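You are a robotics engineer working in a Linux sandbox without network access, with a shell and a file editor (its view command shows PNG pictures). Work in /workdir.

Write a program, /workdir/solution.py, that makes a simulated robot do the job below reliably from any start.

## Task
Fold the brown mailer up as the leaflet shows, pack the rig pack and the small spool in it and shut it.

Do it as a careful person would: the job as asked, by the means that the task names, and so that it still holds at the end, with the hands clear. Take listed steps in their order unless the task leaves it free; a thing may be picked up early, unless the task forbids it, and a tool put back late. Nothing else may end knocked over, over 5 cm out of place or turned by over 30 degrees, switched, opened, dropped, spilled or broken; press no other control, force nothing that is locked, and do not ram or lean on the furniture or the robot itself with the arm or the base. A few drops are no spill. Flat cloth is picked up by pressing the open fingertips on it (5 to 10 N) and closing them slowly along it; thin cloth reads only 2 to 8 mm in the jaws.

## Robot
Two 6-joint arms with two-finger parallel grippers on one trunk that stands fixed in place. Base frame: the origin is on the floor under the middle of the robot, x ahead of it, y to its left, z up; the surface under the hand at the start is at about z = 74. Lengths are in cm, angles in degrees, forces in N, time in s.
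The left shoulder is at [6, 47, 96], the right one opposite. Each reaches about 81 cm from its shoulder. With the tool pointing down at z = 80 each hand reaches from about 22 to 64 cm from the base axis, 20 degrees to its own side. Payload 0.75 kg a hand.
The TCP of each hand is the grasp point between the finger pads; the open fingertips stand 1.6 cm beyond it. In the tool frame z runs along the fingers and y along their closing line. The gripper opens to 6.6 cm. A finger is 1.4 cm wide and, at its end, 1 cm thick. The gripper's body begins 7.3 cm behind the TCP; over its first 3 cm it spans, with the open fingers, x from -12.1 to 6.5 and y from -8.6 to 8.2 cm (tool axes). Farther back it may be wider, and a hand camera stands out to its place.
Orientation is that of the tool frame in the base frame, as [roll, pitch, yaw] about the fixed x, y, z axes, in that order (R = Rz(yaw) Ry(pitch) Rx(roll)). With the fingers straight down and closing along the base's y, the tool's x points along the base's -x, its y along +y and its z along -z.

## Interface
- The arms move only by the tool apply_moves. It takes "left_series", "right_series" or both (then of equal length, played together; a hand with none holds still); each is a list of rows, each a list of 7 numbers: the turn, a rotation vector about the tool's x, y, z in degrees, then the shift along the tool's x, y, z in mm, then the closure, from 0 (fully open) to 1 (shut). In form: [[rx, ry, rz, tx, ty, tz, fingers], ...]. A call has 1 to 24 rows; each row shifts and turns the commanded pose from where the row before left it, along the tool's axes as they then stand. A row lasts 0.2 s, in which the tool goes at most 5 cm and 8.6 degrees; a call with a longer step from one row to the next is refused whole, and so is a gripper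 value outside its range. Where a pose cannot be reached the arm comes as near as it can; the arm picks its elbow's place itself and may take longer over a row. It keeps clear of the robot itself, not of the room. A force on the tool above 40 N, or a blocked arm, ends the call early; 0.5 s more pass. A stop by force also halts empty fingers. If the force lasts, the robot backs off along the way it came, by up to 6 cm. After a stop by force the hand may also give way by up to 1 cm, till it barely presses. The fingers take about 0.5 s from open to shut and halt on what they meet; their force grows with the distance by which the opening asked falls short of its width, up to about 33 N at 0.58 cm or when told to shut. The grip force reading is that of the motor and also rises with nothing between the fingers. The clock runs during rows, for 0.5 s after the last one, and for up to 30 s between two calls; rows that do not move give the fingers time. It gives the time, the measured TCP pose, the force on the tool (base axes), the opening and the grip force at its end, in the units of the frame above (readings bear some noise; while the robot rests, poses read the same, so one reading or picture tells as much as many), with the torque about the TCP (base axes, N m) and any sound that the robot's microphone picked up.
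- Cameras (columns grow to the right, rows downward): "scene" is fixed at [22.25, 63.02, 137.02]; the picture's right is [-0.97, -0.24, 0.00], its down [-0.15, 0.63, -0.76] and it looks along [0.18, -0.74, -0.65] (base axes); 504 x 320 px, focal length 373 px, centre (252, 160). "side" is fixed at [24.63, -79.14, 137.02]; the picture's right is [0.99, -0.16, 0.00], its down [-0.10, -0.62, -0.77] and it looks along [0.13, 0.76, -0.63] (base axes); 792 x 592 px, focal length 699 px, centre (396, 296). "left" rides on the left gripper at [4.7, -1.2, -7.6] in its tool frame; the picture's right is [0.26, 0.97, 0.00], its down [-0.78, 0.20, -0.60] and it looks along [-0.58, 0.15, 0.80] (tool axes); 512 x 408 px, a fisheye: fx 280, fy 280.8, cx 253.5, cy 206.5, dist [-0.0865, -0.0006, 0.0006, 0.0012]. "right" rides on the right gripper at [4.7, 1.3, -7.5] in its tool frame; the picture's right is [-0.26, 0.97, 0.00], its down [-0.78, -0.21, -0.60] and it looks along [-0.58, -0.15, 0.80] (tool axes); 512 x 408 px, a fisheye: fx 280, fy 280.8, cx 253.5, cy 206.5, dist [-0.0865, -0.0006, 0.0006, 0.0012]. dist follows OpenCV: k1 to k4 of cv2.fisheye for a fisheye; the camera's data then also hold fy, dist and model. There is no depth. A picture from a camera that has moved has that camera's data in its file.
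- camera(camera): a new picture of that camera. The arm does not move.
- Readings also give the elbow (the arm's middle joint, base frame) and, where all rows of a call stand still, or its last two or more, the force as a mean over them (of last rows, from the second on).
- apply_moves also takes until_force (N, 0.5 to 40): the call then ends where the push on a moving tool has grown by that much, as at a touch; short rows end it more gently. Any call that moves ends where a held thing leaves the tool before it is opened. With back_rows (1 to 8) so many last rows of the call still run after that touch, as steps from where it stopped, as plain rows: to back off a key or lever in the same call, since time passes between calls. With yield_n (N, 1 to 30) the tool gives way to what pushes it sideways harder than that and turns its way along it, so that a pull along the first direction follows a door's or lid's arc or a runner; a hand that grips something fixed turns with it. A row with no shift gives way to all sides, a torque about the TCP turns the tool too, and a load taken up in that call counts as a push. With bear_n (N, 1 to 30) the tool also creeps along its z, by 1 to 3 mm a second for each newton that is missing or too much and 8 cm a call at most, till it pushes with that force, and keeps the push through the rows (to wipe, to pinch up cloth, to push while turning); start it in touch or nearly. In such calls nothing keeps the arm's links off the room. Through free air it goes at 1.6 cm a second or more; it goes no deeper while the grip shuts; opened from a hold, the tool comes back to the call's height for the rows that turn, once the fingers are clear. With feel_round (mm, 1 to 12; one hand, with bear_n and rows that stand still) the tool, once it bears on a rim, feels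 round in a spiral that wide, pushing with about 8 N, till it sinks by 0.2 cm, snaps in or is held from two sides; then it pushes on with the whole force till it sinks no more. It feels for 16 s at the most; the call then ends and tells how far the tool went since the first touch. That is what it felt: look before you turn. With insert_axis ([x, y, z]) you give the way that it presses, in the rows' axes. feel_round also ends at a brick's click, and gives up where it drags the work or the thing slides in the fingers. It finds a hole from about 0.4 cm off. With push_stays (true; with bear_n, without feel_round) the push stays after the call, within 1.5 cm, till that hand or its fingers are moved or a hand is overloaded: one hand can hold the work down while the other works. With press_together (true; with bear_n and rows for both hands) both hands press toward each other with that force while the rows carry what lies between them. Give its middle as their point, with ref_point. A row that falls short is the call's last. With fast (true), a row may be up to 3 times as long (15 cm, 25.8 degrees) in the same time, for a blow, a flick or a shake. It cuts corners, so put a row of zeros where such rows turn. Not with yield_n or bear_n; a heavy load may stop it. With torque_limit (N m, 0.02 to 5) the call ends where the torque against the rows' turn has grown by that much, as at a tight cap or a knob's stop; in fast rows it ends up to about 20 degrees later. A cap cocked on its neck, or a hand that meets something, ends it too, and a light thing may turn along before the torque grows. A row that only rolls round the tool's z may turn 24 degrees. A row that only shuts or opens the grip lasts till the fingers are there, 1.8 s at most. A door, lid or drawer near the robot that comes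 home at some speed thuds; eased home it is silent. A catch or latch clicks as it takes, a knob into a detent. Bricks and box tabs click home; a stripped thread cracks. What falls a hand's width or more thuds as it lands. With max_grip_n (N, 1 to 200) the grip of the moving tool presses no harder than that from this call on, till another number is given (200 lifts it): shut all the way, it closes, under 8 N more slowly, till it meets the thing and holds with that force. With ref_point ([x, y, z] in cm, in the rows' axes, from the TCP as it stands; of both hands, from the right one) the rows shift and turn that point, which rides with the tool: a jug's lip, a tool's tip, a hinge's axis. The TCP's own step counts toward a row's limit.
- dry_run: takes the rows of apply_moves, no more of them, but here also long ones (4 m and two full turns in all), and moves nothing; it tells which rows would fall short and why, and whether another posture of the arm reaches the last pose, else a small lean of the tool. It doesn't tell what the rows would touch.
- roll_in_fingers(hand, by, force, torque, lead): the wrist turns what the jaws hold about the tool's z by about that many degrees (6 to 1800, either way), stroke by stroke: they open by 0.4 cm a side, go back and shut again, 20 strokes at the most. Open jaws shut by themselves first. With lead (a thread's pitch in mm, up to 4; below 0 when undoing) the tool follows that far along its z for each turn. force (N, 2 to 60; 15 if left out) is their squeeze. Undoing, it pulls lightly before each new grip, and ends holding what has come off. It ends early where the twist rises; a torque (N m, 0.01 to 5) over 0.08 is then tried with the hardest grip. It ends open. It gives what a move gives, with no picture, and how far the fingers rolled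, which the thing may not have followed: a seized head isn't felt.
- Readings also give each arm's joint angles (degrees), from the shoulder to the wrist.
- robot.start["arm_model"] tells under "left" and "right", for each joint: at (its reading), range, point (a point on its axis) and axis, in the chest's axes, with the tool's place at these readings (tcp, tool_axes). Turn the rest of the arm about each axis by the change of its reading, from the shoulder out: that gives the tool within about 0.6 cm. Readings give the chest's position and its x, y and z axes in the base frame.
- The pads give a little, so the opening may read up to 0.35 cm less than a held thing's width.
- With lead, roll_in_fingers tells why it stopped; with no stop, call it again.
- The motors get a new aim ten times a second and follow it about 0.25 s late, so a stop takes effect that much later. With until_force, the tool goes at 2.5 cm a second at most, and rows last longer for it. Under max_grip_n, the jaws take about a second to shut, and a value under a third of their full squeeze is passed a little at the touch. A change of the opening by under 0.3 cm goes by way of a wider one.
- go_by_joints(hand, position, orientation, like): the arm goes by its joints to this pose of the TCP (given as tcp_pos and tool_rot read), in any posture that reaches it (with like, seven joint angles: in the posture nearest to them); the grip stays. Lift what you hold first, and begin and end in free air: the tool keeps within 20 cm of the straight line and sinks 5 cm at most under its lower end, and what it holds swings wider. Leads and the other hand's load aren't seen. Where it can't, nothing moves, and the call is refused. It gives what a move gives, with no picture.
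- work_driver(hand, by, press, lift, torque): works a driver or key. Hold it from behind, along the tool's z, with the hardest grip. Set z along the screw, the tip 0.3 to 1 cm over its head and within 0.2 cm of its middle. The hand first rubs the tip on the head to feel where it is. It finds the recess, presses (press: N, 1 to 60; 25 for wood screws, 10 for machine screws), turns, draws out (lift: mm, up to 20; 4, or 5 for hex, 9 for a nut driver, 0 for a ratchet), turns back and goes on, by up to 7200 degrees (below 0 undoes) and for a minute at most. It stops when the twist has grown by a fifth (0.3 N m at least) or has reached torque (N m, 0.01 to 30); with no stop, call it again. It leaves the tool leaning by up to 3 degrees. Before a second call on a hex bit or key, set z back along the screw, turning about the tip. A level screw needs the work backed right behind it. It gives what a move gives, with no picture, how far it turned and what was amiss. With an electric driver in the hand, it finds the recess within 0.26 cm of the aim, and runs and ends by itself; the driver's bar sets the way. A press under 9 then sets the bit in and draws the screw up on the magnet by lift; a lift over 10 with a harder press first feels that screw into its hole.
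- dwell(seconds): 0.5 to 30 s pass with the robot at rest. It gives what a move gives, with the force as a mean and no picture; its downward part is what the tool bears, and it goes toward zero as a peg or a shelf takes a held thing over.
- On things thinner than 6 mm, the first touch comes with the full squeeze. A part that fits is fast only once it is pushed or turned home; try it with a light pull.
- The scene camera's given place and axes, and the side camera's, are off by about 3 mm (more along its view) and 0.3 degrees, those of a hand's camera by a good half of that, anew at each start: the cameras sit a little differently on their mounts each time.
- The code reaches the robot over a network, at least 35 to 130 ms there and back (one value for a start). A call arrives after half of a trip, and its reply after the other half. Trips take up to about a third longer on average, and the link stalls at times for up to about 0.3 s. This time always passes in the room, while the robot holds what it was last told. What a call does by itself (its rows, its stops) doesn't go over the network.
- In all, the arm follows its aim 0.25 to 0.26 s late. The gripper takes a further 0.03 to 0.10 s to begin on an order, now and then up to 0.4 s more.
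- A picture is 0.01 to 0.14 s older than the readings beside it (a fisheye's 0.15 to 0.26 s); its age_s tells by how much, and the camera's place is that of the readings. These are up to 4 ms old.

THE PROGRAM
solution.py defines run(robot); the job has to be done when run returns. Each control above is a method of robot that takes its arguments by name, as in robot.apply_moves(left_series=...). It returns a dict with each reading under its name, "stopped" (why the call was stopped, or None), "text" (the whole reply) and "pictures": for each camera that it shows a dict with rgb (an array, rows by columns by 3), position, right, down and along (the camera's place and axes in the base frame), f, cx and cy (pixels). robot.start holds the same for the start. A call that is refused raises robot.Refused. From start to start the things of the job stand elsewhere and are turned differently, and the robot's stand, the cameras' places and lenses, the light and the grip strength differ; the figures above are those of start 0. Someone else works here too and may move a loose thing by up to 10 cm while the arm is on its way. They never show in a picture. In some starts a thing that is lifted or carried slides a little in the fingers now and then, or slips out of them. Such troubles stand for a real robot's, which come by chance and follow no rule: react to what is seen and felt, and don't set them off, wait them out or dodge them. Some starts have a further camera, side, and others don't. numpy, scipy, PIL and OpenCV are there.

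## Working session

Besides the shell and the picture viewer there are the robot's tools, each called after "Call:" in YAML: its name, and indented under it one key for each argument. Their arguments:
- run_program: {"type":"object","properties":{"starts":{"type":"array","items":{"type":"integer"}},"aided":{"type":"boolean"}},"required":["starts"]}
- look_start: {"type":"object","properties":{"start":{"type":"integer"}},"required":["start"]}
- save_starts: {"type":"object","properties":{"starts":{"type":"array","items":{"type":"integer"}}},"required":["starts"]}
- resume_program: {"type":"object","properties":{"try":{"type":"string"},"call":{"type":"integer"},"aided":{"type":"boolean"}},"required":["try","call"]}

Start 0 reads:
time: 0.0
left_tcp_pos: [34.94, 6.02, 102.2]
left_tool_rot: [179.3, -0.4, 180.0]
left_ft_force: [-0.1, -1.1, 0.2]
left_torque: [0.0, -0.02, 0.02]
left_grip_width: 6.61
left_finger_force: 0.1
left_joint angles: [54.8, 31.4, 0.0, 51.6, 0.0, 97.9, 54.7]
left_elbow: [18.04, 30.07, 118.69]
right_tcp_pos: [42.76, -40.87, 104.21]
right_tool_rot: [-179.8, -0.6, -180.0]
right_ft_force: [-0.3, 0.1, 0.6]
right_torque: [0.0, 0.02, 0.01]
right_grip_width: 6.59
right_finger_force: 0.0
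right_joint angles: [9.5, 3.0, 0.0, 89.8, -0.1, 87.9, 9.5]
right_elbow: [13.41, -45.92, 125.62]
chest position: [0.0, 0.01, 96.01]
chest axes: [[1.0, 0.0, 0.0], [0.0, 1.0, 0.0], [0.0, 0.0, 1.0]]
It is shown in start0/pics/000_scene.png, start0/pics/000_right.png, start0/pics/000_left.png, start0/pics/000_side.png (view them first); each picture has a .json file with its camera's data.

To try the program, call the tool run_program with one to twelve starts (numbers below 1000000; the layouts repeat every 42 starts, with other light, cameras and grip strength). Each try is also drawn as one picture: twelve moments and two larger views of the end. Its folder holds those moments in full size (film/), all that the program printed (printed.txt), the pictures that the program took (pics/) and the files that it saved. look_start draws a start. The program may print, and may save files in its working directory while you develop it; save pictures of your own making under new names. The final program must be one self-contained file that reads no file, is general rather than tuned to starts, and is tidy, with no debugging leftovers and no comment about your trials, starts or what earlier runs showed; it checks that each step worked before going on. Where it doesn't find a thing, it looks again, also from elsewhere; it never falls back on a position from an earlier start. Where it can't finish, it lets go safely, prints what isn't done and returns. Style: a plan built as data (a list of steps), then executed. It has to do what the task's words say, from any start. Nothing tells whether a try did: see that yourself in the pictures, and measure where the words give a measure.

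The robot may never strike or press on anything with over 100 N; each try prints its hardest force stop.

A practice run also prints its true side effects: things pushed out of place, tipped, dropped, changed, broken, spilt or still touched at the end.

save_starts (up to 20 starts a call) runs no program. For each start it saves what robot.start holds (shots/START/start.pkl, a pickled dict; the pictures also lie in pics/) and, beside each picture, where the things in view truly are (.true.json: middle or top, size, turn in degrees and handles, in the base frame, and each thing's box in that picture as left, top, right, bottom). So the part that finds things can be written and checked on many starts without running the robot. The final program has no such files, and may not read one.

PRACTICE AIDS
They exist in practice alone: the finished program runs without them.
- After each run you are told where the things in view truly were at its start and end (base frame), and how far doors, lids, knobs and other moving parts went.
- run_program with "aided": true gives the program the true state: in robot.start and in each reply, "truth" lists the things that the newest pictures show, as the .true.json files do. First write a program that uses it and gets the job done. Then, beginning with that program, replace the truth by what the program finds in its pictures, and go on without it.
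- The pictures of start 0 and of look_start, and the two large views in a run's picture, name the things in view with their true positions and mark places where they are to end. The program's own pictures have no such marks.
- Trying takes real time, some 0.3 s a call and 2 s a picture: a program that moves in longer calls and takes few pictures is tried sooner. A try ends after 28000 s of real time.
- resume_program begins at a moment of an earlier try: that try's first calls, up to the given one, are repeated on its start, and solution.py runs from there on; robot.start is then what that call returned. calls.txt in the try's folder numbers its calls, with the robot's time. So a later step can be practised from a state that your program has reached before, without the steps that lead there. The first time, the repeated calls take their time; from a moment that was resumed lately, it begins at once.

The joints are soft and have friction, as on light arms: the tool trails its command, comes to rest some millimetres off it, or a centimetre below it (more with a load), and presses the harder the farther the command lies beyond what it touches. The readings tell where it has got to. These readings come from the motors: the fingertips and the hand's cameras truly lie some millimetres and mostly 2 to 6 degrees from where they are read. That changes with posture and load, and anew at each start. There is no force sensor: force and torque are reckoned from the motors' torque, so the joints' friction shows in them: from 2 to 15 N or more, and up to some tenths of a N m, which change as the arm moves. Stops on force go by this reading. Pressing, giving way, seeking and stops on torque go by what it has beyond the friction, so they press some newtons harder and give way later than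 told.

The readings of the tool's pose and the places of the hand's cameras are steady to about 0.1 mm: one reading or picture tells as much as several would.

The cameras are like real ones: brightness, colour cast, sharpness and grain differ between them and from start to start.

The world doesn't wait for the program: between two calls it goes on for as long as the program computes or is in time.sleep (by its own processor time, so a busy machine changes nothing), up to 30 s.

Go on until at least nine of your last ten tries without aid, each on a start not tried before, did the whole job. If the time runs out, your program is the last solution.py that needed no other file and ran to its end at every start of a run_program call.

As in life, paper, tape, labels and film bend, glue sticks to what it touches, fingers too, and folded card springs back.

```bash
cd /workdir; ls -laR . | head -50; cat start0/pics/*.json; nproc; free -g; python3 -c "import numpy, scipy, cv2, PIL; print(numpy.__version__, scipy.__version__, cv2.__version__, PIL.__version__)"; pip list 2>/dev/null
```

```text
.:
total 16
drwxr-xr-x  4 agent agent 4096 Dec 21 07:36 .
drwxr-xr-x 22 root  root  4096 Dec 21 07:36 ..
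drwxr-xr-x  2 agent agent 4096 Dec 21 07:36 pics
drwxr-xr-x  3 agent agent 4096 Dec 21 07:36 start0

./pics:
total 8
drwxr-xr-x 2 agent agent 4096 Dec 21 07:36 .
drwxr-xr-x 4 agent agent 4096 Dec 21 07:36 ..

./start0:
total 12
drwxr-xr-x 3 agent agent 4096 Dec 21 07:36 .
drwxr-xr-x 4 agent agent 4096 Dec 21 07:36 ..
drwxr-xr-x 2 agent agent 4096 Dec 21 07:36 pics

./start0/pics:
total 1396
drwxr-xr-x 2 agent agent   4096 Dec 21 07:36 .
drwxr-xr-x 3 agent agent   4096 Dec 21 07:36 ..
-rw-r--r-- 1 agent agent    271 Jan  1  1970 000_left.json
-rw-r--r-- 1 agent agent 275544 Jan  1  1970 000_left.png
-rw-r--r-- 1 agent agent    275 Jan  1  1970 000_right.json
-rw-r--r-- 1 agent agent 275707 Jan  1  1970 000_right.png
-rw-r--r-- 1 agent agent    196 Jan  1  1970 000_scene.json
-rw-r--r-- 1 agent agent 226832 Jan  1  1970 000_scene.png
-rw-r--r-- 1 agent agent    197 Jan  1  1970 000_side.json
-rw-r--r-- 1 agent agent 615130 Jan  1  1970 000_side.png
{"position": [30.35, 4.67, 109.72], "right": [-0.255, 0.9669, 0.0141], "down": [0.7802, 0.1971, 0.5936], "along": [0.5711, 0.1624, -0.8046], "f": 280.0, "cx": 253.5, "cy": 206.5, "fy": 280.8, "dist": [-0.0865, -0.0006, 0.0006, 0.0012], "model": "fisheye", "age_s": 0.181}{"position": [38.17, -39.51, 111.84], "right": [0.256, 0.9666, -0.0059], "down": [0.7813, -0.2033, 0.5901], "along": [0.5692, -0.1557, -0.8073], "f": 280.0, "cx": 253.5, "cy": 206.5, "fy": 280.8, "dist": [-0.0865, -0.0006, 0.0006, 0.0012], "model": "fisheye", "age_s": 0.179}{"position": [22.25, 63.02, 137.02], "right": [-0.9716, -0.2367, 0.0], "down": [-0.1528, 0.6272, -0.7637], "along": [0.1807, -0.742, -0.6456], "f": 373.2, "cx": 252.0, "cy": 160.0, "age_s": 0.081}{"position": [24.63, -79.14, 137.02], "right": [0.9865, -0.1635, 0.0], "down": [-0.1036, -0.6249,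 -0.7738], "along": [0.1265, 0.7634, -0.6334], "f": 699.1, "cx": 396.0, "cy": 296.0, "age_s": 0.067}2
               total        used        free      shared  buff/cache   available
Mem:               3           0           3           0           0           3
Swap:              0           0           0
2.3.5 1.16.1 4.12.0 12.3.0
```

View /workdir/start0/pics/000_scene.png

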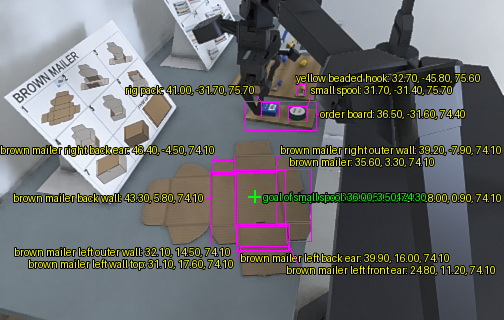

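View /workdir/start0/pics/000_side.png

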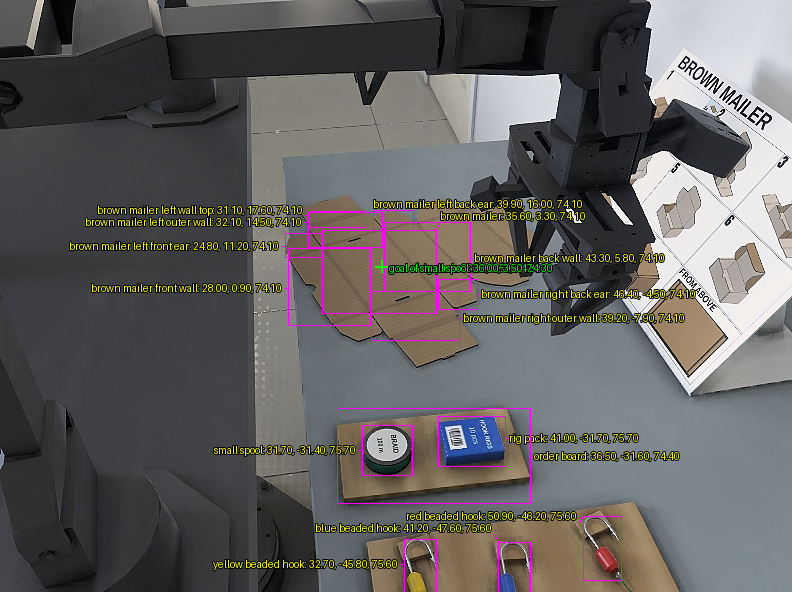

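View /workdir/start0/pics/000_left.png

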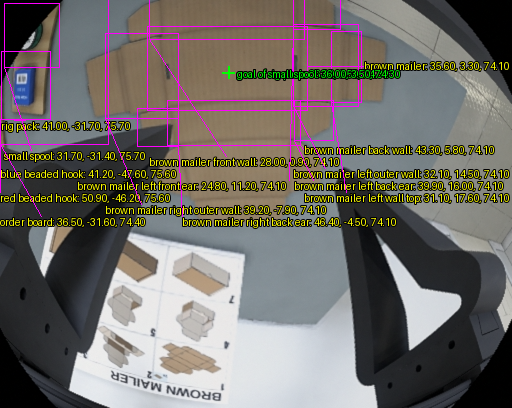

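View /workdir/start0/pics/000_right.png

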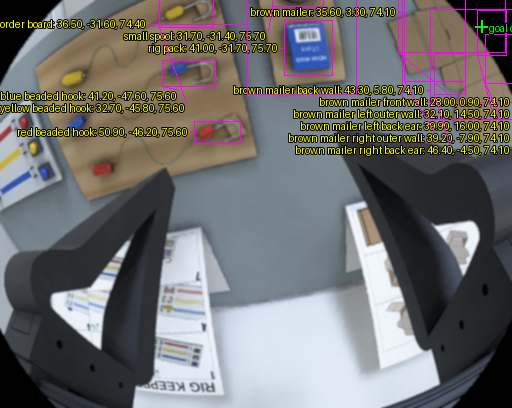

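Call:
save_starts:
  starts: [0,1,2,3,4,5,6,7,8,9,10,11,12,13,14,15,16,17,18,19]

```text
shots/0: start.pkl, pics/000_scene.true.json, pics/000_right.true.json, pics/000_left.true.json, pics/000_side.true.json
shots/1: start.pkl, pics/000_scene.true.json, pics/000_right.true.json, pics/000_left.true.json, pics/000_side.true.json
shots/2: start.pkl, pics/000_scene.true.json, pics/000_right.true.json, pics/000_left.true.json, pics/000_side.true.json
shots/3: start.pkl, pics/000_scene.true.json, pics/000_right.true.json, pics/000_left.true.json, pics/000_side.true.json
shots/4: start.pkl, pics/000_scene.true.json, pics/000_right.true.json, pics/000_left.true.json, pics/000_side.true.json
shots/5: start.pkl, pics/000_scene.true.json, pics/000_right.true.json, pics/000_left.true.json, pics/000_side.true.json
shots/6: start.pkl, pics/000_scene.true.json, pics/000_right.true.json, pics/000_left.true.json, pics/000_side.true.json
shots/7: start.pkl, pics/000_scene.true.json, pics/000_right.true.json, pics/000_left.true.json, pics/000_side.true.json
shots/8: start.pkl, pics/000_scene.true.json, pics/000_right.true.json, pics/000_left.true.json, pics/000_side.true.json
shots/9: start.pkl, pics/000_scene.true.json, pics/000_right.true.json, pics/000_left.true.json, pics/000_side.true.json
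shots/10: start.pkl, pics/000_scene.true.json, pics/000_right.true.json, pics/000_left.true.json, pics/000_side.true.json
shots/11: start.pkl, pics/000_scene.true.json, pics/000_right.true.json, pics/000_left.true.json, pics/000_side.true.json
shots/12: start.pkl, pics/000_scene.true.json, pics/000_right.true.json, pics/000_left.true.json, pics/000_side.true.json
shots/13: start.pkl, pics/000_scene.true.json, pics/000_right.true.json, pics/000_left.true.json, pics/000_side.true.json
shots/14: start.pkl, pics/000_scene.true.json, pics/000_right.true.json, pics/000_left.true.json, pics/000_side.true.json
shots/15: start.pkl, pics/000_scene.true.json, pics/000_right.true.json, pics/000_left.true.json, pics/000_side.true.json
shots/16: start.pkl, pics/000_scene.true.json, pics/000_right.true.json, pics/000_left.true.json, pics/000_side.true.json
shots/17: start.pkl, pics/000_scene.true.json, pics/000_right.true.json, pics/000_left.true.json, pics/000_side.true.json
shots/18: start.pkl, pics/000_scene.true.json, pics/000_right.true.json, pics/000_left.true.json, pics/000_side.true.json
shots/19: start.pkl, pics/000_scene.true.json, pics/000_right.true.json, pics/000_left.true.json, pics/000_side.true.json
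```

```bash
cd /workdir; ls -R shots/0; cat shots/0/pics/000_side.true.json; echo; python3 -c "
import pickle
d=pickle.load(open('shots/0/start.pkl','rb'))
for k,v in d.items():
    if k=='pictures':
        for c,p in v.items(): print(c,{a:(b.shape if a=='rgb' else b) for a,b in p.items()})
    else: print(k,':',v)
"
```

```text
shots/0:
pics
start.pkl

shots/0/pics:
000_left.json
000_left.png
000_left.true.json
000_right.json
000_right.png
000_right.true.json
000_scene.json
000_scene.png
000_scene.true.json
000_side.json
000_side.png
000_side.true.json
{"time_s": 0.0, "things": [{"name": "brown mailer", "centre": [35.6, 3.3, 74.1], "size": [17.6, 10.3, 0.3], "yaw": -72.0, "tilt": 0, "foot_top_z": [74.0, 74.3], "box": [322, 230, 436, 313]}, {"name": "rig pack", "centre": [41.0, -31.7, 75.7], "size": [5.0, 6.5, 1.7], "yaw": -92.0, "tilt": 0, "foot_top_z": [74.9, 76.6], "box": [438, 416, 505, 466]}, {"name": "brown mailer inside", "top": [36.0, 3.5, 74.3], "size": [13.2, 7.6], "yaw": -72.0}, {"name": "small spool", "centre": [31.7, -31.4, 75.7], "size": [5.4, 5.4, 1.7], "yaw": -92.0, "tilt": 0, "foot_top_z": [74.9, 76.6], "box": [362, 425, 412, 475]}, {"name": "brown mailer back wall", "centre": [43.3, 5.8, 74.1], "moves": "turns", "axis": [0.3, -0.95, 0.0], "pivot": [40.5, 4.9, 74.1], "now": -0.0, "shut_open": [90.0, 0.0], "box": [384, 222, 470, 291]}, {"name": "brown mailer front wall", "centre": [28.0, 0.9, 74.1], "moves": "turns", "axis": [-0.3, 0.95, 0.0], "pivot": [30.7, 1.8, 74.1], "now": 0.0, "shut_open": [90.0, 0.0], "box": [288, 248, 370, 325]}, {"name": "brown mailer left outer wall", "centre": [32.1, 14.5, 74.1], "moves": "turns", "axis": [0.95, 0.3, 0.0], "pivot": [33.0, 11.8, 74.1], "now": -0.0, "shut_open": [90.0, 0.0], "box": [308, 212, 382, 247]}, {"name":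 "blue beaded hook", "centre": [41.2, -47.6, 75.6], "size": [6.7, 3.3, 1.4], "yaw": -96.0, "tilt": 0, "foot_top_z": [74.9, 76.3], "box": [498, 542, 530, 592]}, {"name": "brown mailer left back ear", "centre": [39.9, 16.0, 74.1], "handles": [[39.0, 17.5, 74.1]], "moves": "turns", "axis": [0.95, 0.3, 0.0], "pivot": [40.8, 13.9, 74.1], "now": 0.0, "shut_open": [90.0, 0.0], "box": [373, 210, 413, 230]}, {"name": "brown mailer left front ear", "centre": [24.8, 11.2, 74.1], "handles": [[24.7, 12.9, 74.1]], "moves": "turns", "axis": [0.95, 0.3, 0.0], "pivot": [25.3, 9.0, 74.1], "now": -0.0, "shut_open": [90.0, 0.0], "box": [285, 233, 321, 257]}, {"name": "red beaded hook", "centre": [50.9, -46.2, 75.6], "size": [6.7, 3.3, 1.4], "yaw": -76.0, "tilt": 0, "foot_top_z": [74.9, 76.3], "box": [583, 516, 621, 580]}, {"name": "brown mailer left wall top", "centre": [31.1, 17.6, 74.1], "moves": "turns", "axis": [0.95, 0.3, 0.0], "pivot": [31.2, 17.3, 74.1], "now": -0.0, "shut_open": [90.0, 0.0], "box": [309, 211, 365, 227]}, {"name": "yellow beaded hook", "centre": [32.7, -45.8, 75.6], "size": [6.7, 3.3, 1.4], "yaw": -82.0, "tilt": 0, "foot_top_z": [74.9, 76.3], "box": [404, 539, 436, 592]}, {"name": "brown mailer right outer wall", "centre": [39.2, -7.9, 74.1], "moves": "turns", "axis": [-0.95, -0.3, 0.0], "pivot": [38.3, -5.1, 74.1], "now": -0.0, "shut_open": [90.0, 0.0], "box": [371, 291, 459, 340]}, {"name": "order board", "centre": [36.5, -31.6, 74.4], "size": [10.0, 20.0, 0.9], "yaw": -92.0, "tilt": 0, "foot_top_z": [74.0, 74.9], "box": [337, 408, 530, 503]}, {"name": "brown mailer right back ear", "centre": [46.4, -4.5, 74.1], "handles": [[46.5, -6.3, 74.1]], "moves": "turns", "axis": [-0.95, -0.3, 0.0], "pivot": [45.9, -2.3, 74.1], "now": 0.0, "shut_open": [90.0, 0.0], "box": [438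, 279, 477, 309]}]}
stopped : None
text : time: 0.0
left_tcp_pos: [34.94, 6.02, 102.2]
left_tool_rot: [179.3, -0.4, 180.0]
left_ft_force: [-0.1, -1.1, 0.2]
left_torque: [0.0, -0.02, 0.02]
left_grip_width: 6.61
left_finger_force: 0.1
left_joint angles: [54.8, 31.4, 0.0, 51.6, 0.0, 97.9, 54.7]
left_elbow: [18.04, 30.07, 118.69]
right_tcp_pos: [42.76, -40.87, 104.21]
right_tool_rot: [-179.8, -0.6, -180.0]
right_ft_force: [-0.3, 0.1, 0.6]
right_torque: [0.0, 0.02, 0.01]
right_grip_width: 6.59
right_finger_force: 0.0
right_joint angles: [9.5, 3.0, 0.0, 89.8, -0.1, 87.9, 9.5]
right_elbow: [13.41, -45.92, 125.62]
chest position: [0.0, 0.01, 96.01]
chest axes: [[1.0, 0.0, 0.0], [0.0, 1.0, 0.0], [0.0, 0.0, 1.0]]
time : 0.0
left_tcp_pos : [34.94, 6.02, 102.2]
left_tool_rot : [179.3, -0.4, 180.0]
left_ft_force : [-0.1, -1.1, 0.2]
left_torque : [0.0, -0.02, 0.02]
left_grip_width : 6.61
left_finger_force : 0.1
left_joint angles : [54.8, 31.4, 0.0, 51.6, 0.0, 97.9, 54.7]
left_elbow : [18.04, 30.07, 118.69]
right_tcp_pos : [42.76, -40.87, 104.21]
right_tool_rot : [-179.8, -0.6, -180.0]
right_ft_force : [-0.3, 0.1, 0.6]
right_torque : [0.0, 0.02, 0.01]
right_grip_width : 6.59
right_finger_force : 0.0
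right_joint angles : [9.5, 3.0, 0.0, 89.8, -0.1, 87.9, 9.5]
right_elbow : [13.41, -45.92, 125.62]
chest position : [0.0, 0.01, 96.01]
chest axes : [[1.0, 0.0, 0.0], [0.0, 1.0, 0.0], [0.0, 0.0, 1.0]]
scene {'position': array([ 22.25,  63.02, 137.02]), 'right': array([-0.9716, -0.2367,  0.    ]), 'down': array([-0.1528,  0.6272, -0.7637]), 'along': array([ 0.1807, -0.742 , -0.6456]), 'f': 373.2, 'cx': 252.0, 'cy': 160.0, 'age_s': 0.081, 'rgb': (320, 504, 3)}
right {'position': array([ 38.17, -39.51, 111.84]), 'right': array([ 0.256 ,  0.9666, -0.0059]), 'down': array([ 0.7813, -0.2033,  0.5901]), 'along': array([ 0.5692, -0.1557, -0.8073]), 'f': 280.0, 'cx': 253.5, 'cy': 206.5, 'fy': 280.8, 'dist': array([-0.0865, -0.0006,  0.0006,  0.0012]), 'model': 'fisheye', 'age_s': 0.179, 'rgb': (408, 512, 3)}
left {'position': array([ 30.35,   4.67, 109.72]), 'right': array([-0.255 ,  0.9669,  0.0141]), 'down': array([0.7802, 0.1971, 0.5936]), 'along': array([ 0.5711,  0.1624, -0.8046]), 'f': 280.0, 'cx': 253.5, 'cy': 206.5, 'fy': 280.8, 'dist': array([-0.0865, -0.0006,  0.0006,  0.0012]), 'model': 'fisheye', 'age_s': 0.181, 'rgb': (408, 512, 3)}
side {'position': array([ 24.63, -79.14, 137.02]), 'right': array([ 0.9865, -0.1635,  0.    ]), 'down': array([-0.1036, -0.6249, -0.7738]), 'along': array([ 0.1265,  0.7634, -0.6334]), 'f': 699.1, 'cx': 396.0, 'cy': 296.0, 'age_s': 0.067, 'rgb': (592, 792, 3)}
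arm_model : {'left': {'at': [54.78, 31.37, 0.0, 51.65, -0.02, 97.86, 54.71], 'range': [[-175.0, 175.0], [-104.0, 70.0], [0.0, 0.0], [2.0, 178.0], [-175.0, 175.0], [-105.0, 126.0], [-175.0, 175.0]], 'point': [[6.0, 47.0, -4.8], [6.0, 47.0, 0.0], [6.0, 47.0, 0.0], [17.94, 30.09, 22.52], [29.39, 13.87, 24.95], [35.11, 5.76, 26.16], [35.02, 5.89, 15.69]], 'axis': [[0.0, 0.0, -1.0], [0.817, 0.5767, 0.0], [0.0, 0.0, 0.0], [0.817, 0.5767, 0.0], [-0.5724, 0.8109, -0.1216], [0.8169, 0.5767, 0.0003], [0.0085, -0.0126, 0.9999]], 'slides': [False, False, False, False, False, False, False], 'tcp': [34.95, 6.01, 6.19], 'tool_axes': [[-1.0, 0.0003, 0.0077], [0.0004, 0.9999, 0.0126], [-0.0077, 0.0126, -0.9999]]}, 'right': {'at': [9.53, 3.02, 0.0, 89.77, -0.11, 87.85, 9.47], 'range': [[-175.0, 175.0], [-104.0, 70.0], [0.0, 0.0], [2.0, 178.0], [-175.0, 175.0], [-105.0, 126.0], [-175.0, 175.0]], 'point': [[6.0, -47.0, -4.81], [6.0, -47.0, 0.0], [6.0, -47.0, 0.0], [13.42, -45.75, 29.64], [33.12, -42.45, 28.67], [42.97, -40.79, 28.18], [42.86, -40.83, 17.71]], 'axis': [[0.0, 0.0, 1.0], [-0.1656, 0.9862, 0.0], [0.0, 0.0, 0.0], [-0.1656, 0.9862, 0.0], [0.985, 0.1654, -0.0487], [-0.1656, 0.9862, -0.0018], [-0.0108, -0.0037, -0.9999]], 'slides': [False, False, False, False, False, False, False], 'tcp': [42.77, -40.87, 8.21], 'tool_axes': [[-1.0, -0.0003, 0.01], [-0.0003, 1.0, -0.0037], [-0.01, -0.0037, -0.9999]]}}
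```

Call:
save_starts:
  starts: [20,21,22,23,24,25,26,27,28,29,30,31,32,33,34,35,36,37,38,39]

```text
shots/20: start.pkl, pics/000_scene.true.json, pics/000_right.true.json, pics/000_left.true.json, pics/000_side.true.json
shots/21: start.pkl, pics/000_scene.true.json, pics/000_right.true.json, pics/000_left.true.json, pics/000_side.true.json
shots/22: start.pkl, pics/000_scene.true.json, pics/000_right.true.json, pics/000_left.true.json, pics/000_side.true.json
shots/23: start.pkl, pics/000_scene.true.json, pics/000_right.true.json, pics/000_left.true.json, pics/000_side.true.json
shots/24: start.pkl, pics/000_scene.true.json, pics/000_right.true.json, pics/000_left.true.json, pics/000_side.true.json
shots/25: start.pkl, pics/000_scene.true.json, pics/000_right.true.json, pics/000_left.true.json, pics/000_side.true.json
shots/26: start.pkl, pics/000_scene.true.json, pics/000_right.true.json, pics/000_left.true.json, pics/000_side.true.json
shots/27: start.pkl, pics/000_scene.true.json, pics/000_right.true.json, pics/000_left.true.json, pics/000_side.true.json
shots/28: start.pkl, pics/000_scene.true.json, pics/000_right.true.json, pics/000_left.true.json, pics/000_side.true.json
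shots/29: start.pkl, pics/000_scene.true.json, pics/000_right.true.json, pics/000_left.true.json, pics/000_side.true.json
shots/30: start.pkl, pics/000_scene.true.json, pics/000_right.true.json, pics/000_left.true.json, pics/000_side.true.json
shots/31: start.pkl, pics/000_scene.true.json, pics/000_right.true.json, pics/000_left.true.json, pics/000_side.true.json
shots/32: start.pkl, pics/000_scene.true.json, pics/000_right.true.json, pics/000_left.true.json, pics/000_side.true.json
shots/33: start.pkl, pics/000_scene.true.json, pics/000_right.true.json, pics/000_left.true.json, pics/000_side.true.json
shots/34: start.pkl, pics/000_scene.true.json, pics/000_right.true.json, pics/000_left.true.json, pics/000_side.true.json
shots/35: start.pkl, pics/000_scene.true.json, pics/000_right.true.json, pics/000_left.true.json, pics/000_side.true.json
shots/36: start.pkl, pics/000_scene.true.json, pics/000_right.true.json, pics/000_left.true.json, pics/000_side.true.json
shots/37: start.pkl, pics/000_scene.true.json, pics/000_right.true.json, pics/000_left.true.json, pics/000_side.true.json
shots/38: start.pkl, pics/000_scene.true.json, pics/000_right.true.json, pics/000_left.true.json, pics/000_side.true.json
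shots/39: start.pkl, pics/000_scene.true.json, pics/000_right.true.json, pics/000_left.true.json, pics/000_side.true.json
```

Call:
save_starts:
  starts: [40,41]

```text
shots/40: start.pkl, pics/000_scene.true.json, pics/000_right.true.json, pics/000_left.true.json, pics/000_side.true.json
shots/41: start.pkl, pics/000_scene.true.json, pics/000_right.true.json, pics/000_left.true.json, pics/000_side.true.json
```

```bash
cd /workdir; mkdir -p tools view; cat > tools/summ.py <<'E'
import json,glob,pickle,numpy as np
for s in range(42):
    T={}
    for f in glob.glob(f'shots/{s}/pics/*.true.json'):
        for t in json.load(open(f))['things']: T[t['name']]=t
    d=pickle.load(open(f'shots/{s}/start.pkl','rb'))
    m=T.get('brown mailer')
    def c(n):
        t=T.get(n); return (t['centre'],t['size'],t['yaw']) if t else None
    print(s,'side' in d['pictures'],c('brown mailer'),c('rig pack'),c('small spool'), d['chest position'])
    if s<3: print(list(T))
E
python3 tools/summ.py
```

```text
0 True ([35.6, 3.3, 74.1], [17.6, 10.3, 0.3], -72.0) ([41.0, -31.7, 75.7], [5.0, 6.5, 1.7], -92.0) ([31.7, -31.4, 75.7], [5.4, 5.4, 1.7], -92.0) [0.0, 0.01, 96.01]
['brown mailer', 'rig pack', 'brown mailer inside', 'small spool', 'brown mailer back wall', 'brown mailer front wall', 'brown mailer left outer wall', 'blue beaded hook', 'brown mailer left back ear', 'brown mailer left front ear', 'red beaded hook', 'brown mailer left wall top', 'yellow beaded hook', 'brown mailer right outer wall', 'order board', 'brown mailer right back ear']
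1 True ([32.1, 15.0, 74.1], [17.6, 10.3, 0.3], -107.0) ([54.7, -21.8, 75.7], [5.0, 6.5, 1.7], -114.0) ([46.2, -18.0, 75.7], [5.4, 5.4, 1.7], -114.0) [0.01, -0.0, 95.99]
['brown mailer', 'rig pack', 'brown mailer inside', 'small spool', 'brown mailer back wall', 'brown mailer front wall', 'brown mailer right outer wall', 'brown mailer right back ear', 'brown mailer right front ear', 'brown mailer right wall top', 'brown mailer left outer wall', 'brown mailer left back ear', 'brown mailer lid', 'brown mailer left front ear', 'brown mailer right inner wall', 'brown mailer right lid wing']
2 True ([32.1, 1.8, 74.1], [17.6, 10.3, 0.3], -85.0) ([48.4, -17.0, 75.7], [5.0, 6.5, 1.7], -14.0) ([46.1, -26.0, 75.7], [5.4, 5.4, 1.7], -14.0) [0.01, 0.0, 95.99]
['brown mailer', 'rig pack', 'brown mailer inside', 'small spool', 'brown mailer left outer wall', 'brown mailer left back ear', 'brown mailer left wall top', 'brown mailer back wall', 'brown mailer left front ear', 'brown mailer left inner wall', 'brown mailer front wall', 'brown mailer left lid wing', 'brown mailer lid', 'brown mailer right back ear', 'brown mailer right outer wall', 'brown mailer right front ear']
3 True ([42.2, 9.3, 74.1], [17.6, 10.3, 0.3], -62.0) ([48.8, -25.0, 75.7], [5.0, 6.5, 1.7], 10.0) ([50.5, -34.1, 75.7], [5.4, 5.4, 1.7], 10.0) [-0.0, 0.02, 96.0]
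4 True ([30.9, 6.6, 74.1], [17.6, 10.3, 0.3], -57.0) ([48.0, -28.4, 75.7], [5.0, 6.5, 1.7], 74.0) ([56.9, -31.0, 75.7], [5.4, 5.4, 1.7], 74.0) [0.0, -0.02, 96.0]
5 True ([36.6, 16.7, 74.1], [17.6, 10.3, 0.3], -69.0) ([44.3, -14.1, 75.7], [5.0, 6.5, 1.7], -111.0) ([35.6, -10.8, 75.7], [5.4, 5.4, 1.7], -111.0) [0.0, 0.01, 96.0]
6 True ([34.1, 13.1, 74.1], [17.6, 10.3, 0.3], -96.0) ([33.8, -16.5, 75.7], [5.0, 6.5, 1.7], 54.0) ([41.3, -21.9, 75.7], [5.4, 5.4, 1.7], 54.0) [-0.0, 0.01, 95.99]
7 True ([33.1, 13.1, 74.1], [17.6, 10.3, 0.3], -73.0) ([37.9, -22.4, 75.7], [5.0, 6.5, 1.7], -104.0) ([28.8, -20.2, 75.7], [5.4, 5.4, 1.7], -104.0) [-0.01, 0.01, 95.99]
8 True ([37.9, 9.3, 74.1], [17.6, 10.3, 0.3], -60.0) ([46.7, -27.6, 75.7], [5.0, 6.5, 1.7], -103.0) ([37.6, -25.5, 75.7], [5.4, 5.4, 1.7], -103.0) [0.0, -0.0, 95.99]
9 True ([41.8, 16.6, 74.1], [17.6, 10.3, 0.3], -67.0) ([46.1, -23.7, 75.7], [5.0, 6.5, 1.7], 179.0) ([46.2, -14.4, 75.7], [5.4, 5.4, 1.7], 179.0) [-0.01, -0.01, 96.0]
10 True ([36.9, 19.1, 74.1], [17.6, 10.3, 0.3], -121.0) ([39.0, -18.9, 75.7], [5.0, 6.5, 1.7], 80.0) ([48.1, -20.5, 75.7], [5.4, 5.4, 1.7], 80.0) [-0.01, 0.01, 96.0]
11 True ([40.9, 15.8, 74.1], [17.6, 10.3, 0.3], -96.0) ([46.9, -14.2, 75.7], [5.0, 6.5, 1.7], -85.0) ([37.6, -15.0, 75.7], [5.4, 5.4, 1.7], -85.0) [-0.01, -0.0, 96.0]
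12 True ([33.2, 19.7, 74.1], [17.6, 10.3, 0.3], -101.0) ([46.5, -11.4, 75.7], [5.0, 6.5, 1.7], -74.0) ([37.6, -13.9, 75.7], [5.4, 5.4, 1.7], -74.0) [-0.0, -0.01, 96.0]
13 True ([37.4, 14.4, 74.1], [17.6, 10.3, 0.3], -76.0) ([43.8, -16.5, 75.7], [5.0, 6.5, 1.7], -98.0) ([34.6, -15.1, 75.7], [5.4, 5.4, 1.7], -98.0) [0.0, 0.0, 96.0]
14 True ([32.6, 14.0, 74.1], [17.6, 10.3, 0.3], -66.0) ([38.7, -14.3, 75.7], [5.0, 6.5, 1.7], -38.0) ([32.9, -21.6, 75.7], [5.4, 5.4, 1.7], -38.0) [-0.02, -0.01, 96.0]
15 True ([39.6, 14.5, 74.1], [17.6, 10.3, 0.3], -63.0) ([42.2, -14.9, 75.7], [5.0, 6.5, 1.7], 35.0) ([47.5, -22.5, 75.7], [5.4, 5.4, 1.7], 35.0) [0.01, 0.01, 96.01]
16 True ([36.7, 28.5, 74.1], [17.6, 10.3, 0.3], -79.0) ([59.1, -5.6, 75.7], [5.0, 6.5, 1.7], -150.0) ([54.4, 2.5, 75.7], [5.4, 5.4, 1.7], -150.0) [0.01, 0.01, 96.0]
17 True ([29.7, 13.1, 74.1], [17.6, 10.3, 0.3], -91.0) ([51.2, -19.0, 75.7], [5.0, 6.5, 1.7], -77.0) ([42.1, -21.0, 75.7], [5.4, 5.4, 1.7], -77.0) [0.01, 0.01, 96.0]
18 True ([34.1, 11.4, 74.1], [17.6, 10.3, 0.3], -73.0) ([55.3, -24.2, 75.7], [5.0, 6.5, 1.7], -110.0) ([46.6, -21.0, 75.7], [5.4, 5.4, 1.7], -110.0) [0.0, -0.01, 96.02]
19 True ([36.2, 7.5, 74.1], [17.6, 10.3, 0.3], -125.0) ([53.7, -23.4, 75.7], [5.0, 6.5, 1.7], 35.0) ([59.0, -31.0, 75.7], [5.4, 5.4, 1.7], 35.0) [-0.0, 0.01, 95.99]
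20 True ([34.5, 9.6, 74.1], [17.6, 10.3, 0.3], -86.0) ([45.9, -23.6, 75.7], [5.0, 6.5, 1.7], 32.0) ([50.8, -31.5, 75.7], [5.4, 5.4, 1.7], 32.0) [-0.03, -0.01, 96.0]
21 True ([33.6, 16.2, 74.1], [17.6, 10.3, 0.3], -98.0) ([47.9, -11.9, 75.7], [5.0, 6.5, 1.7], 120.0) ([55.9, -7.2, 75.7], [5.4, 5.4, 1.7], 120.0) [0.0, 0.02, 95.99]
22 True ([30.6, 6.5, 74.1], [17.6, 10.3, 0.3], -117.0) ([49.8, -28.5, 75.7], [5.0, 6.5, 1.7], -121.0) ([41.8, -23.7, 75.7], [5.4, 5.4, 1.7], -121.0) [0.01, 0.01, 96.0]
23 True ([31.3, 25.6, 74.1], [17.6, 10.3, 0.3], -81.0) ([43.9, -10.2, 75.7], [5.0, 6.5, 1.7], 110.0) ([52.6, -7.1, 75.7], [5.4, 5.4, 1.7], 110.0) [0.0, 0.0, 96.0]
24 True ([36.4, 11.4, 74.1], [17.6, 10.3, 0.3], -68.0) ([49.7, -20.2, 75.7], [5.0, 6.5, 1.7], -45.0) ([43.2, -26.8, 75.7], [5.4, 5.4, 1.7], -45.0) [-0.02, -0.01, 95.99]
25 True ([36.8, 12.2, 74.1], [17.6, 10.3, 0.3], -85.0) ([35.3, -15.0, 75.7], [5.0, 6.5, 1.7], -5.0) ([34.6, -24.3, 75.7], [5.4, 5.4, 1.7], -5.0) [0.01, 0.01, 95.98]
26 True ([33.0, 14.7, 74.1], [17.6, 10.3, 0.3], -103.0) ([44.6, -23.3, 75.7], [5.0, 6.5, 1.7], -175.0) ([43.7, -14.0, 75.7], [5.4, 5.4, 1.7], -175.0) [0.01, -0.0, 96.03]
27 True ([29.3, 11.7, 74.1], [17.6, 10.3, 0.3], -13.0) ([56.0, -13.4, 75.7], [5.0, 6.5, 1.7], -137.0) ([49.6, -6.7, 75.7], [5.4, 5.4, 1.7], -137.0) [-0.0, 0.01, 95.99]
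28 True ([32.5, 8.2, 74.1], [17.6, 10.3, 0.3], -98.0) ([38.2, -31.4, 75.7], [5.0, 6.5, 1.7], -103.0) ([29.1, -29.3, 75.7], [5.4, 5.4, 1.7], -103.0) [-0.0, -0.0, 96.0]
29 True ([34.9, 15.0, 74.1], [17.6, 10.3, 0.3], -102.0) ([45.7, -10.9, 75.7], [5.0, 6.5, 1.7], 5.0) ([46.6, -20.2, 75.7], [5.4, 5.4, 1.7], 5.0) [0.01, -0.01, 95.98]
30 True ([39.6, 15.3, 74.1], [17.6, 10.3, 0.3], -85.0) ([42.0, -21.9, 75.7], [5.0, 6.5, 1.7], 158.0) ([45.5, -13.3, 75.7], [5.4, 5.4, 1.7], 158.0) [-0.0, 0.02, 96.0]
31 True ([35.8, 12.1, 74.1], [17.6, 10.3, 0.3], -82.0) ([42.8, -25.0, 75.7], [5.0, 6.5, 1.7], -89.0) ([33.5, -25.1, 75.7], [5.4, 5.4, 1.7], -89.0) [-0.01, -0.01, 96.0]
32 True ([37.3, 13.2, 74.1], [17.6, 10.3, 0.3], -60.0) ([50.5, -26.2, 75.7], [5.0, 6.5, 1.7], -99.0) ([41.3, -24.7, 75.7], [5.4, 5.4, 1.7], -99.0) [-0.0, 0.0, 95.99]
33 True ([34.1, 24.6, 74.1], [17.6, 10.3, 0.3], -123.0) ([36.0, -4.2, 75.7], [5.0, 6.5, 1.7], 17.0) ([38.6, -13.2, 75.7], [5.4, 5.4, 1.7], 17.0) [-0.01, -0.02, 95.99]
34 True ([37.5, 17.8, 74.1], [17.6, 10.3, 0.3], -81.0) ([50.6, -17.1, 75.7], [5.0, 6.5, 1.7], -81.0) ([41.5, -18.6, 75.7], [5.4, 5.4, 1.7], -81.0) [-0.0, 0.01, 96.0]
35 True ([34.1, 15.1, 74.1], [17.6, 10.3, 0.3], -101.0) ([35.1, -21.9, 75.7], [5.0, 6.5, 1.7], 102.0) ([44.2, -19.9, 75.7], [5.4, 5.4, 1.7], 102.0) [0.01, 0.02, 95.98]
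36 True ([30.9, 27.7, 74.1], [17.6, 10.3, 0.3], -85.0) ([47.3, -12.9, 75.7], [5.0, 6.5, 1.7], -161.0) ([44.2, -4.2, 75.7], [5.4, 5.4, 1.7], -161.0) [-0.01, 0.01, 96.0]
37 True ([40.8, 21.3, 74.1], [17.6, 10.3, 0.3], -84.0) ([50.8, -17.6, 75.7], [5.0, 6.5, 1.7], 145.0) ([56.1, -10.0, 75.7], [5.4, 5.4, 1.7], 145.0) [-0.01, -0.01, 96.01]
38 True ([38.0, 9.5, 74.1], [17.6, 10.3, 0.3], -84.0) ([46.3, -26.9, 75.7], [5.0, 6.5, 1.7], 136.0) ([52.8, -20.3, 75.7], [5.4, 5.4, 1.7], 136.0) [0.01, -0.0, 96.01]
39 True ([33.2, 20.9, 74.1], [17.6, 10.3, 0.3], -61.0) ([41.1, -15.3, 75.7], [5.0, 6.5, 1.7], 75.0) ([50.1, -17.8, 75.7], [5.4, 5.4, 1.7], 75.0) [-0.0, 0.01, 95.98]
40 True ([34.9, 20.3, 74.1], [17.6, 10.3, 0.3], -65.0) ([35.3, -9.9, 75.7], [5.0, 6.5, 1.7], 74.0) ([44.2, -12.5, 75.7], [5.4, 5.4, 1.7], 74.0) [-0.02, 0.0, 96.0]
41 True ([39.7, 26.3, 74.1], [17.6, 10.3, 0.3], -67.0) ([47.4, -12.4, 75.7], [5.0, 6.5, 1.7], -141.0) ([41.6, -5.2, 75.7], [5.4, 5.4, 1.7], -141.0) [0.0, -0.0, 96.01]
```

```bash
cd /workdir; cat > tools/mont.py <<'E'
import sys,cv2,numpy as np
def mont(files,cols,out,scale=1.0,labels=None):
    ims=[cv2.imread(f) if isinstance(f,str) else f for f in files]
    h=max(i.shape[0] for i in ims); w=max(i.shape[1] for i in ims)
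    rows=(len(ims)+cols-1)//cols
    M=np.zeros((rows*h,cols*w,3),np.uint8)
    for k,i in enumerate(ims):
        i=i.copy()
        if labels: cv2.putText(i,str(labels[k]),(4,18),0,0.6,(0,255,255),2)
        M[(k//cols)*h:(k//cols)*h+i.shape[0],(k%cols)*w:(k%cols)*w+i.shape[1]]=i
    if scale!=1: M=cv2.resize(M,None,fx=scale,fy=scale,interpolation=cv2.INTER_AREA if scale<1 else cv2.INTER_CUBIC)
    cv2.imwrite(out,M)
if __name__=='__main__':
    mont(sys.argv[4:],int(sys.argv[2]),sys.argv[1],float(sys.argv[3]),[f.split('/')[-1][:-4] for f in sys.argv[4:]])
E
python3 -c "
import sys; sys.path.insert(0,'tools')
from mont import mont
mont([f'shots/{s}/pics/000_scene.png' for s in range(0,12)],3,'view/m1.png',1,list(range(12)))
mont([f'shots/{s}/pics/000_side.png' for s in range(0,12)],4,'view/m2.png',0.6,list(range(12)))
"
```

```text
(no output)
```

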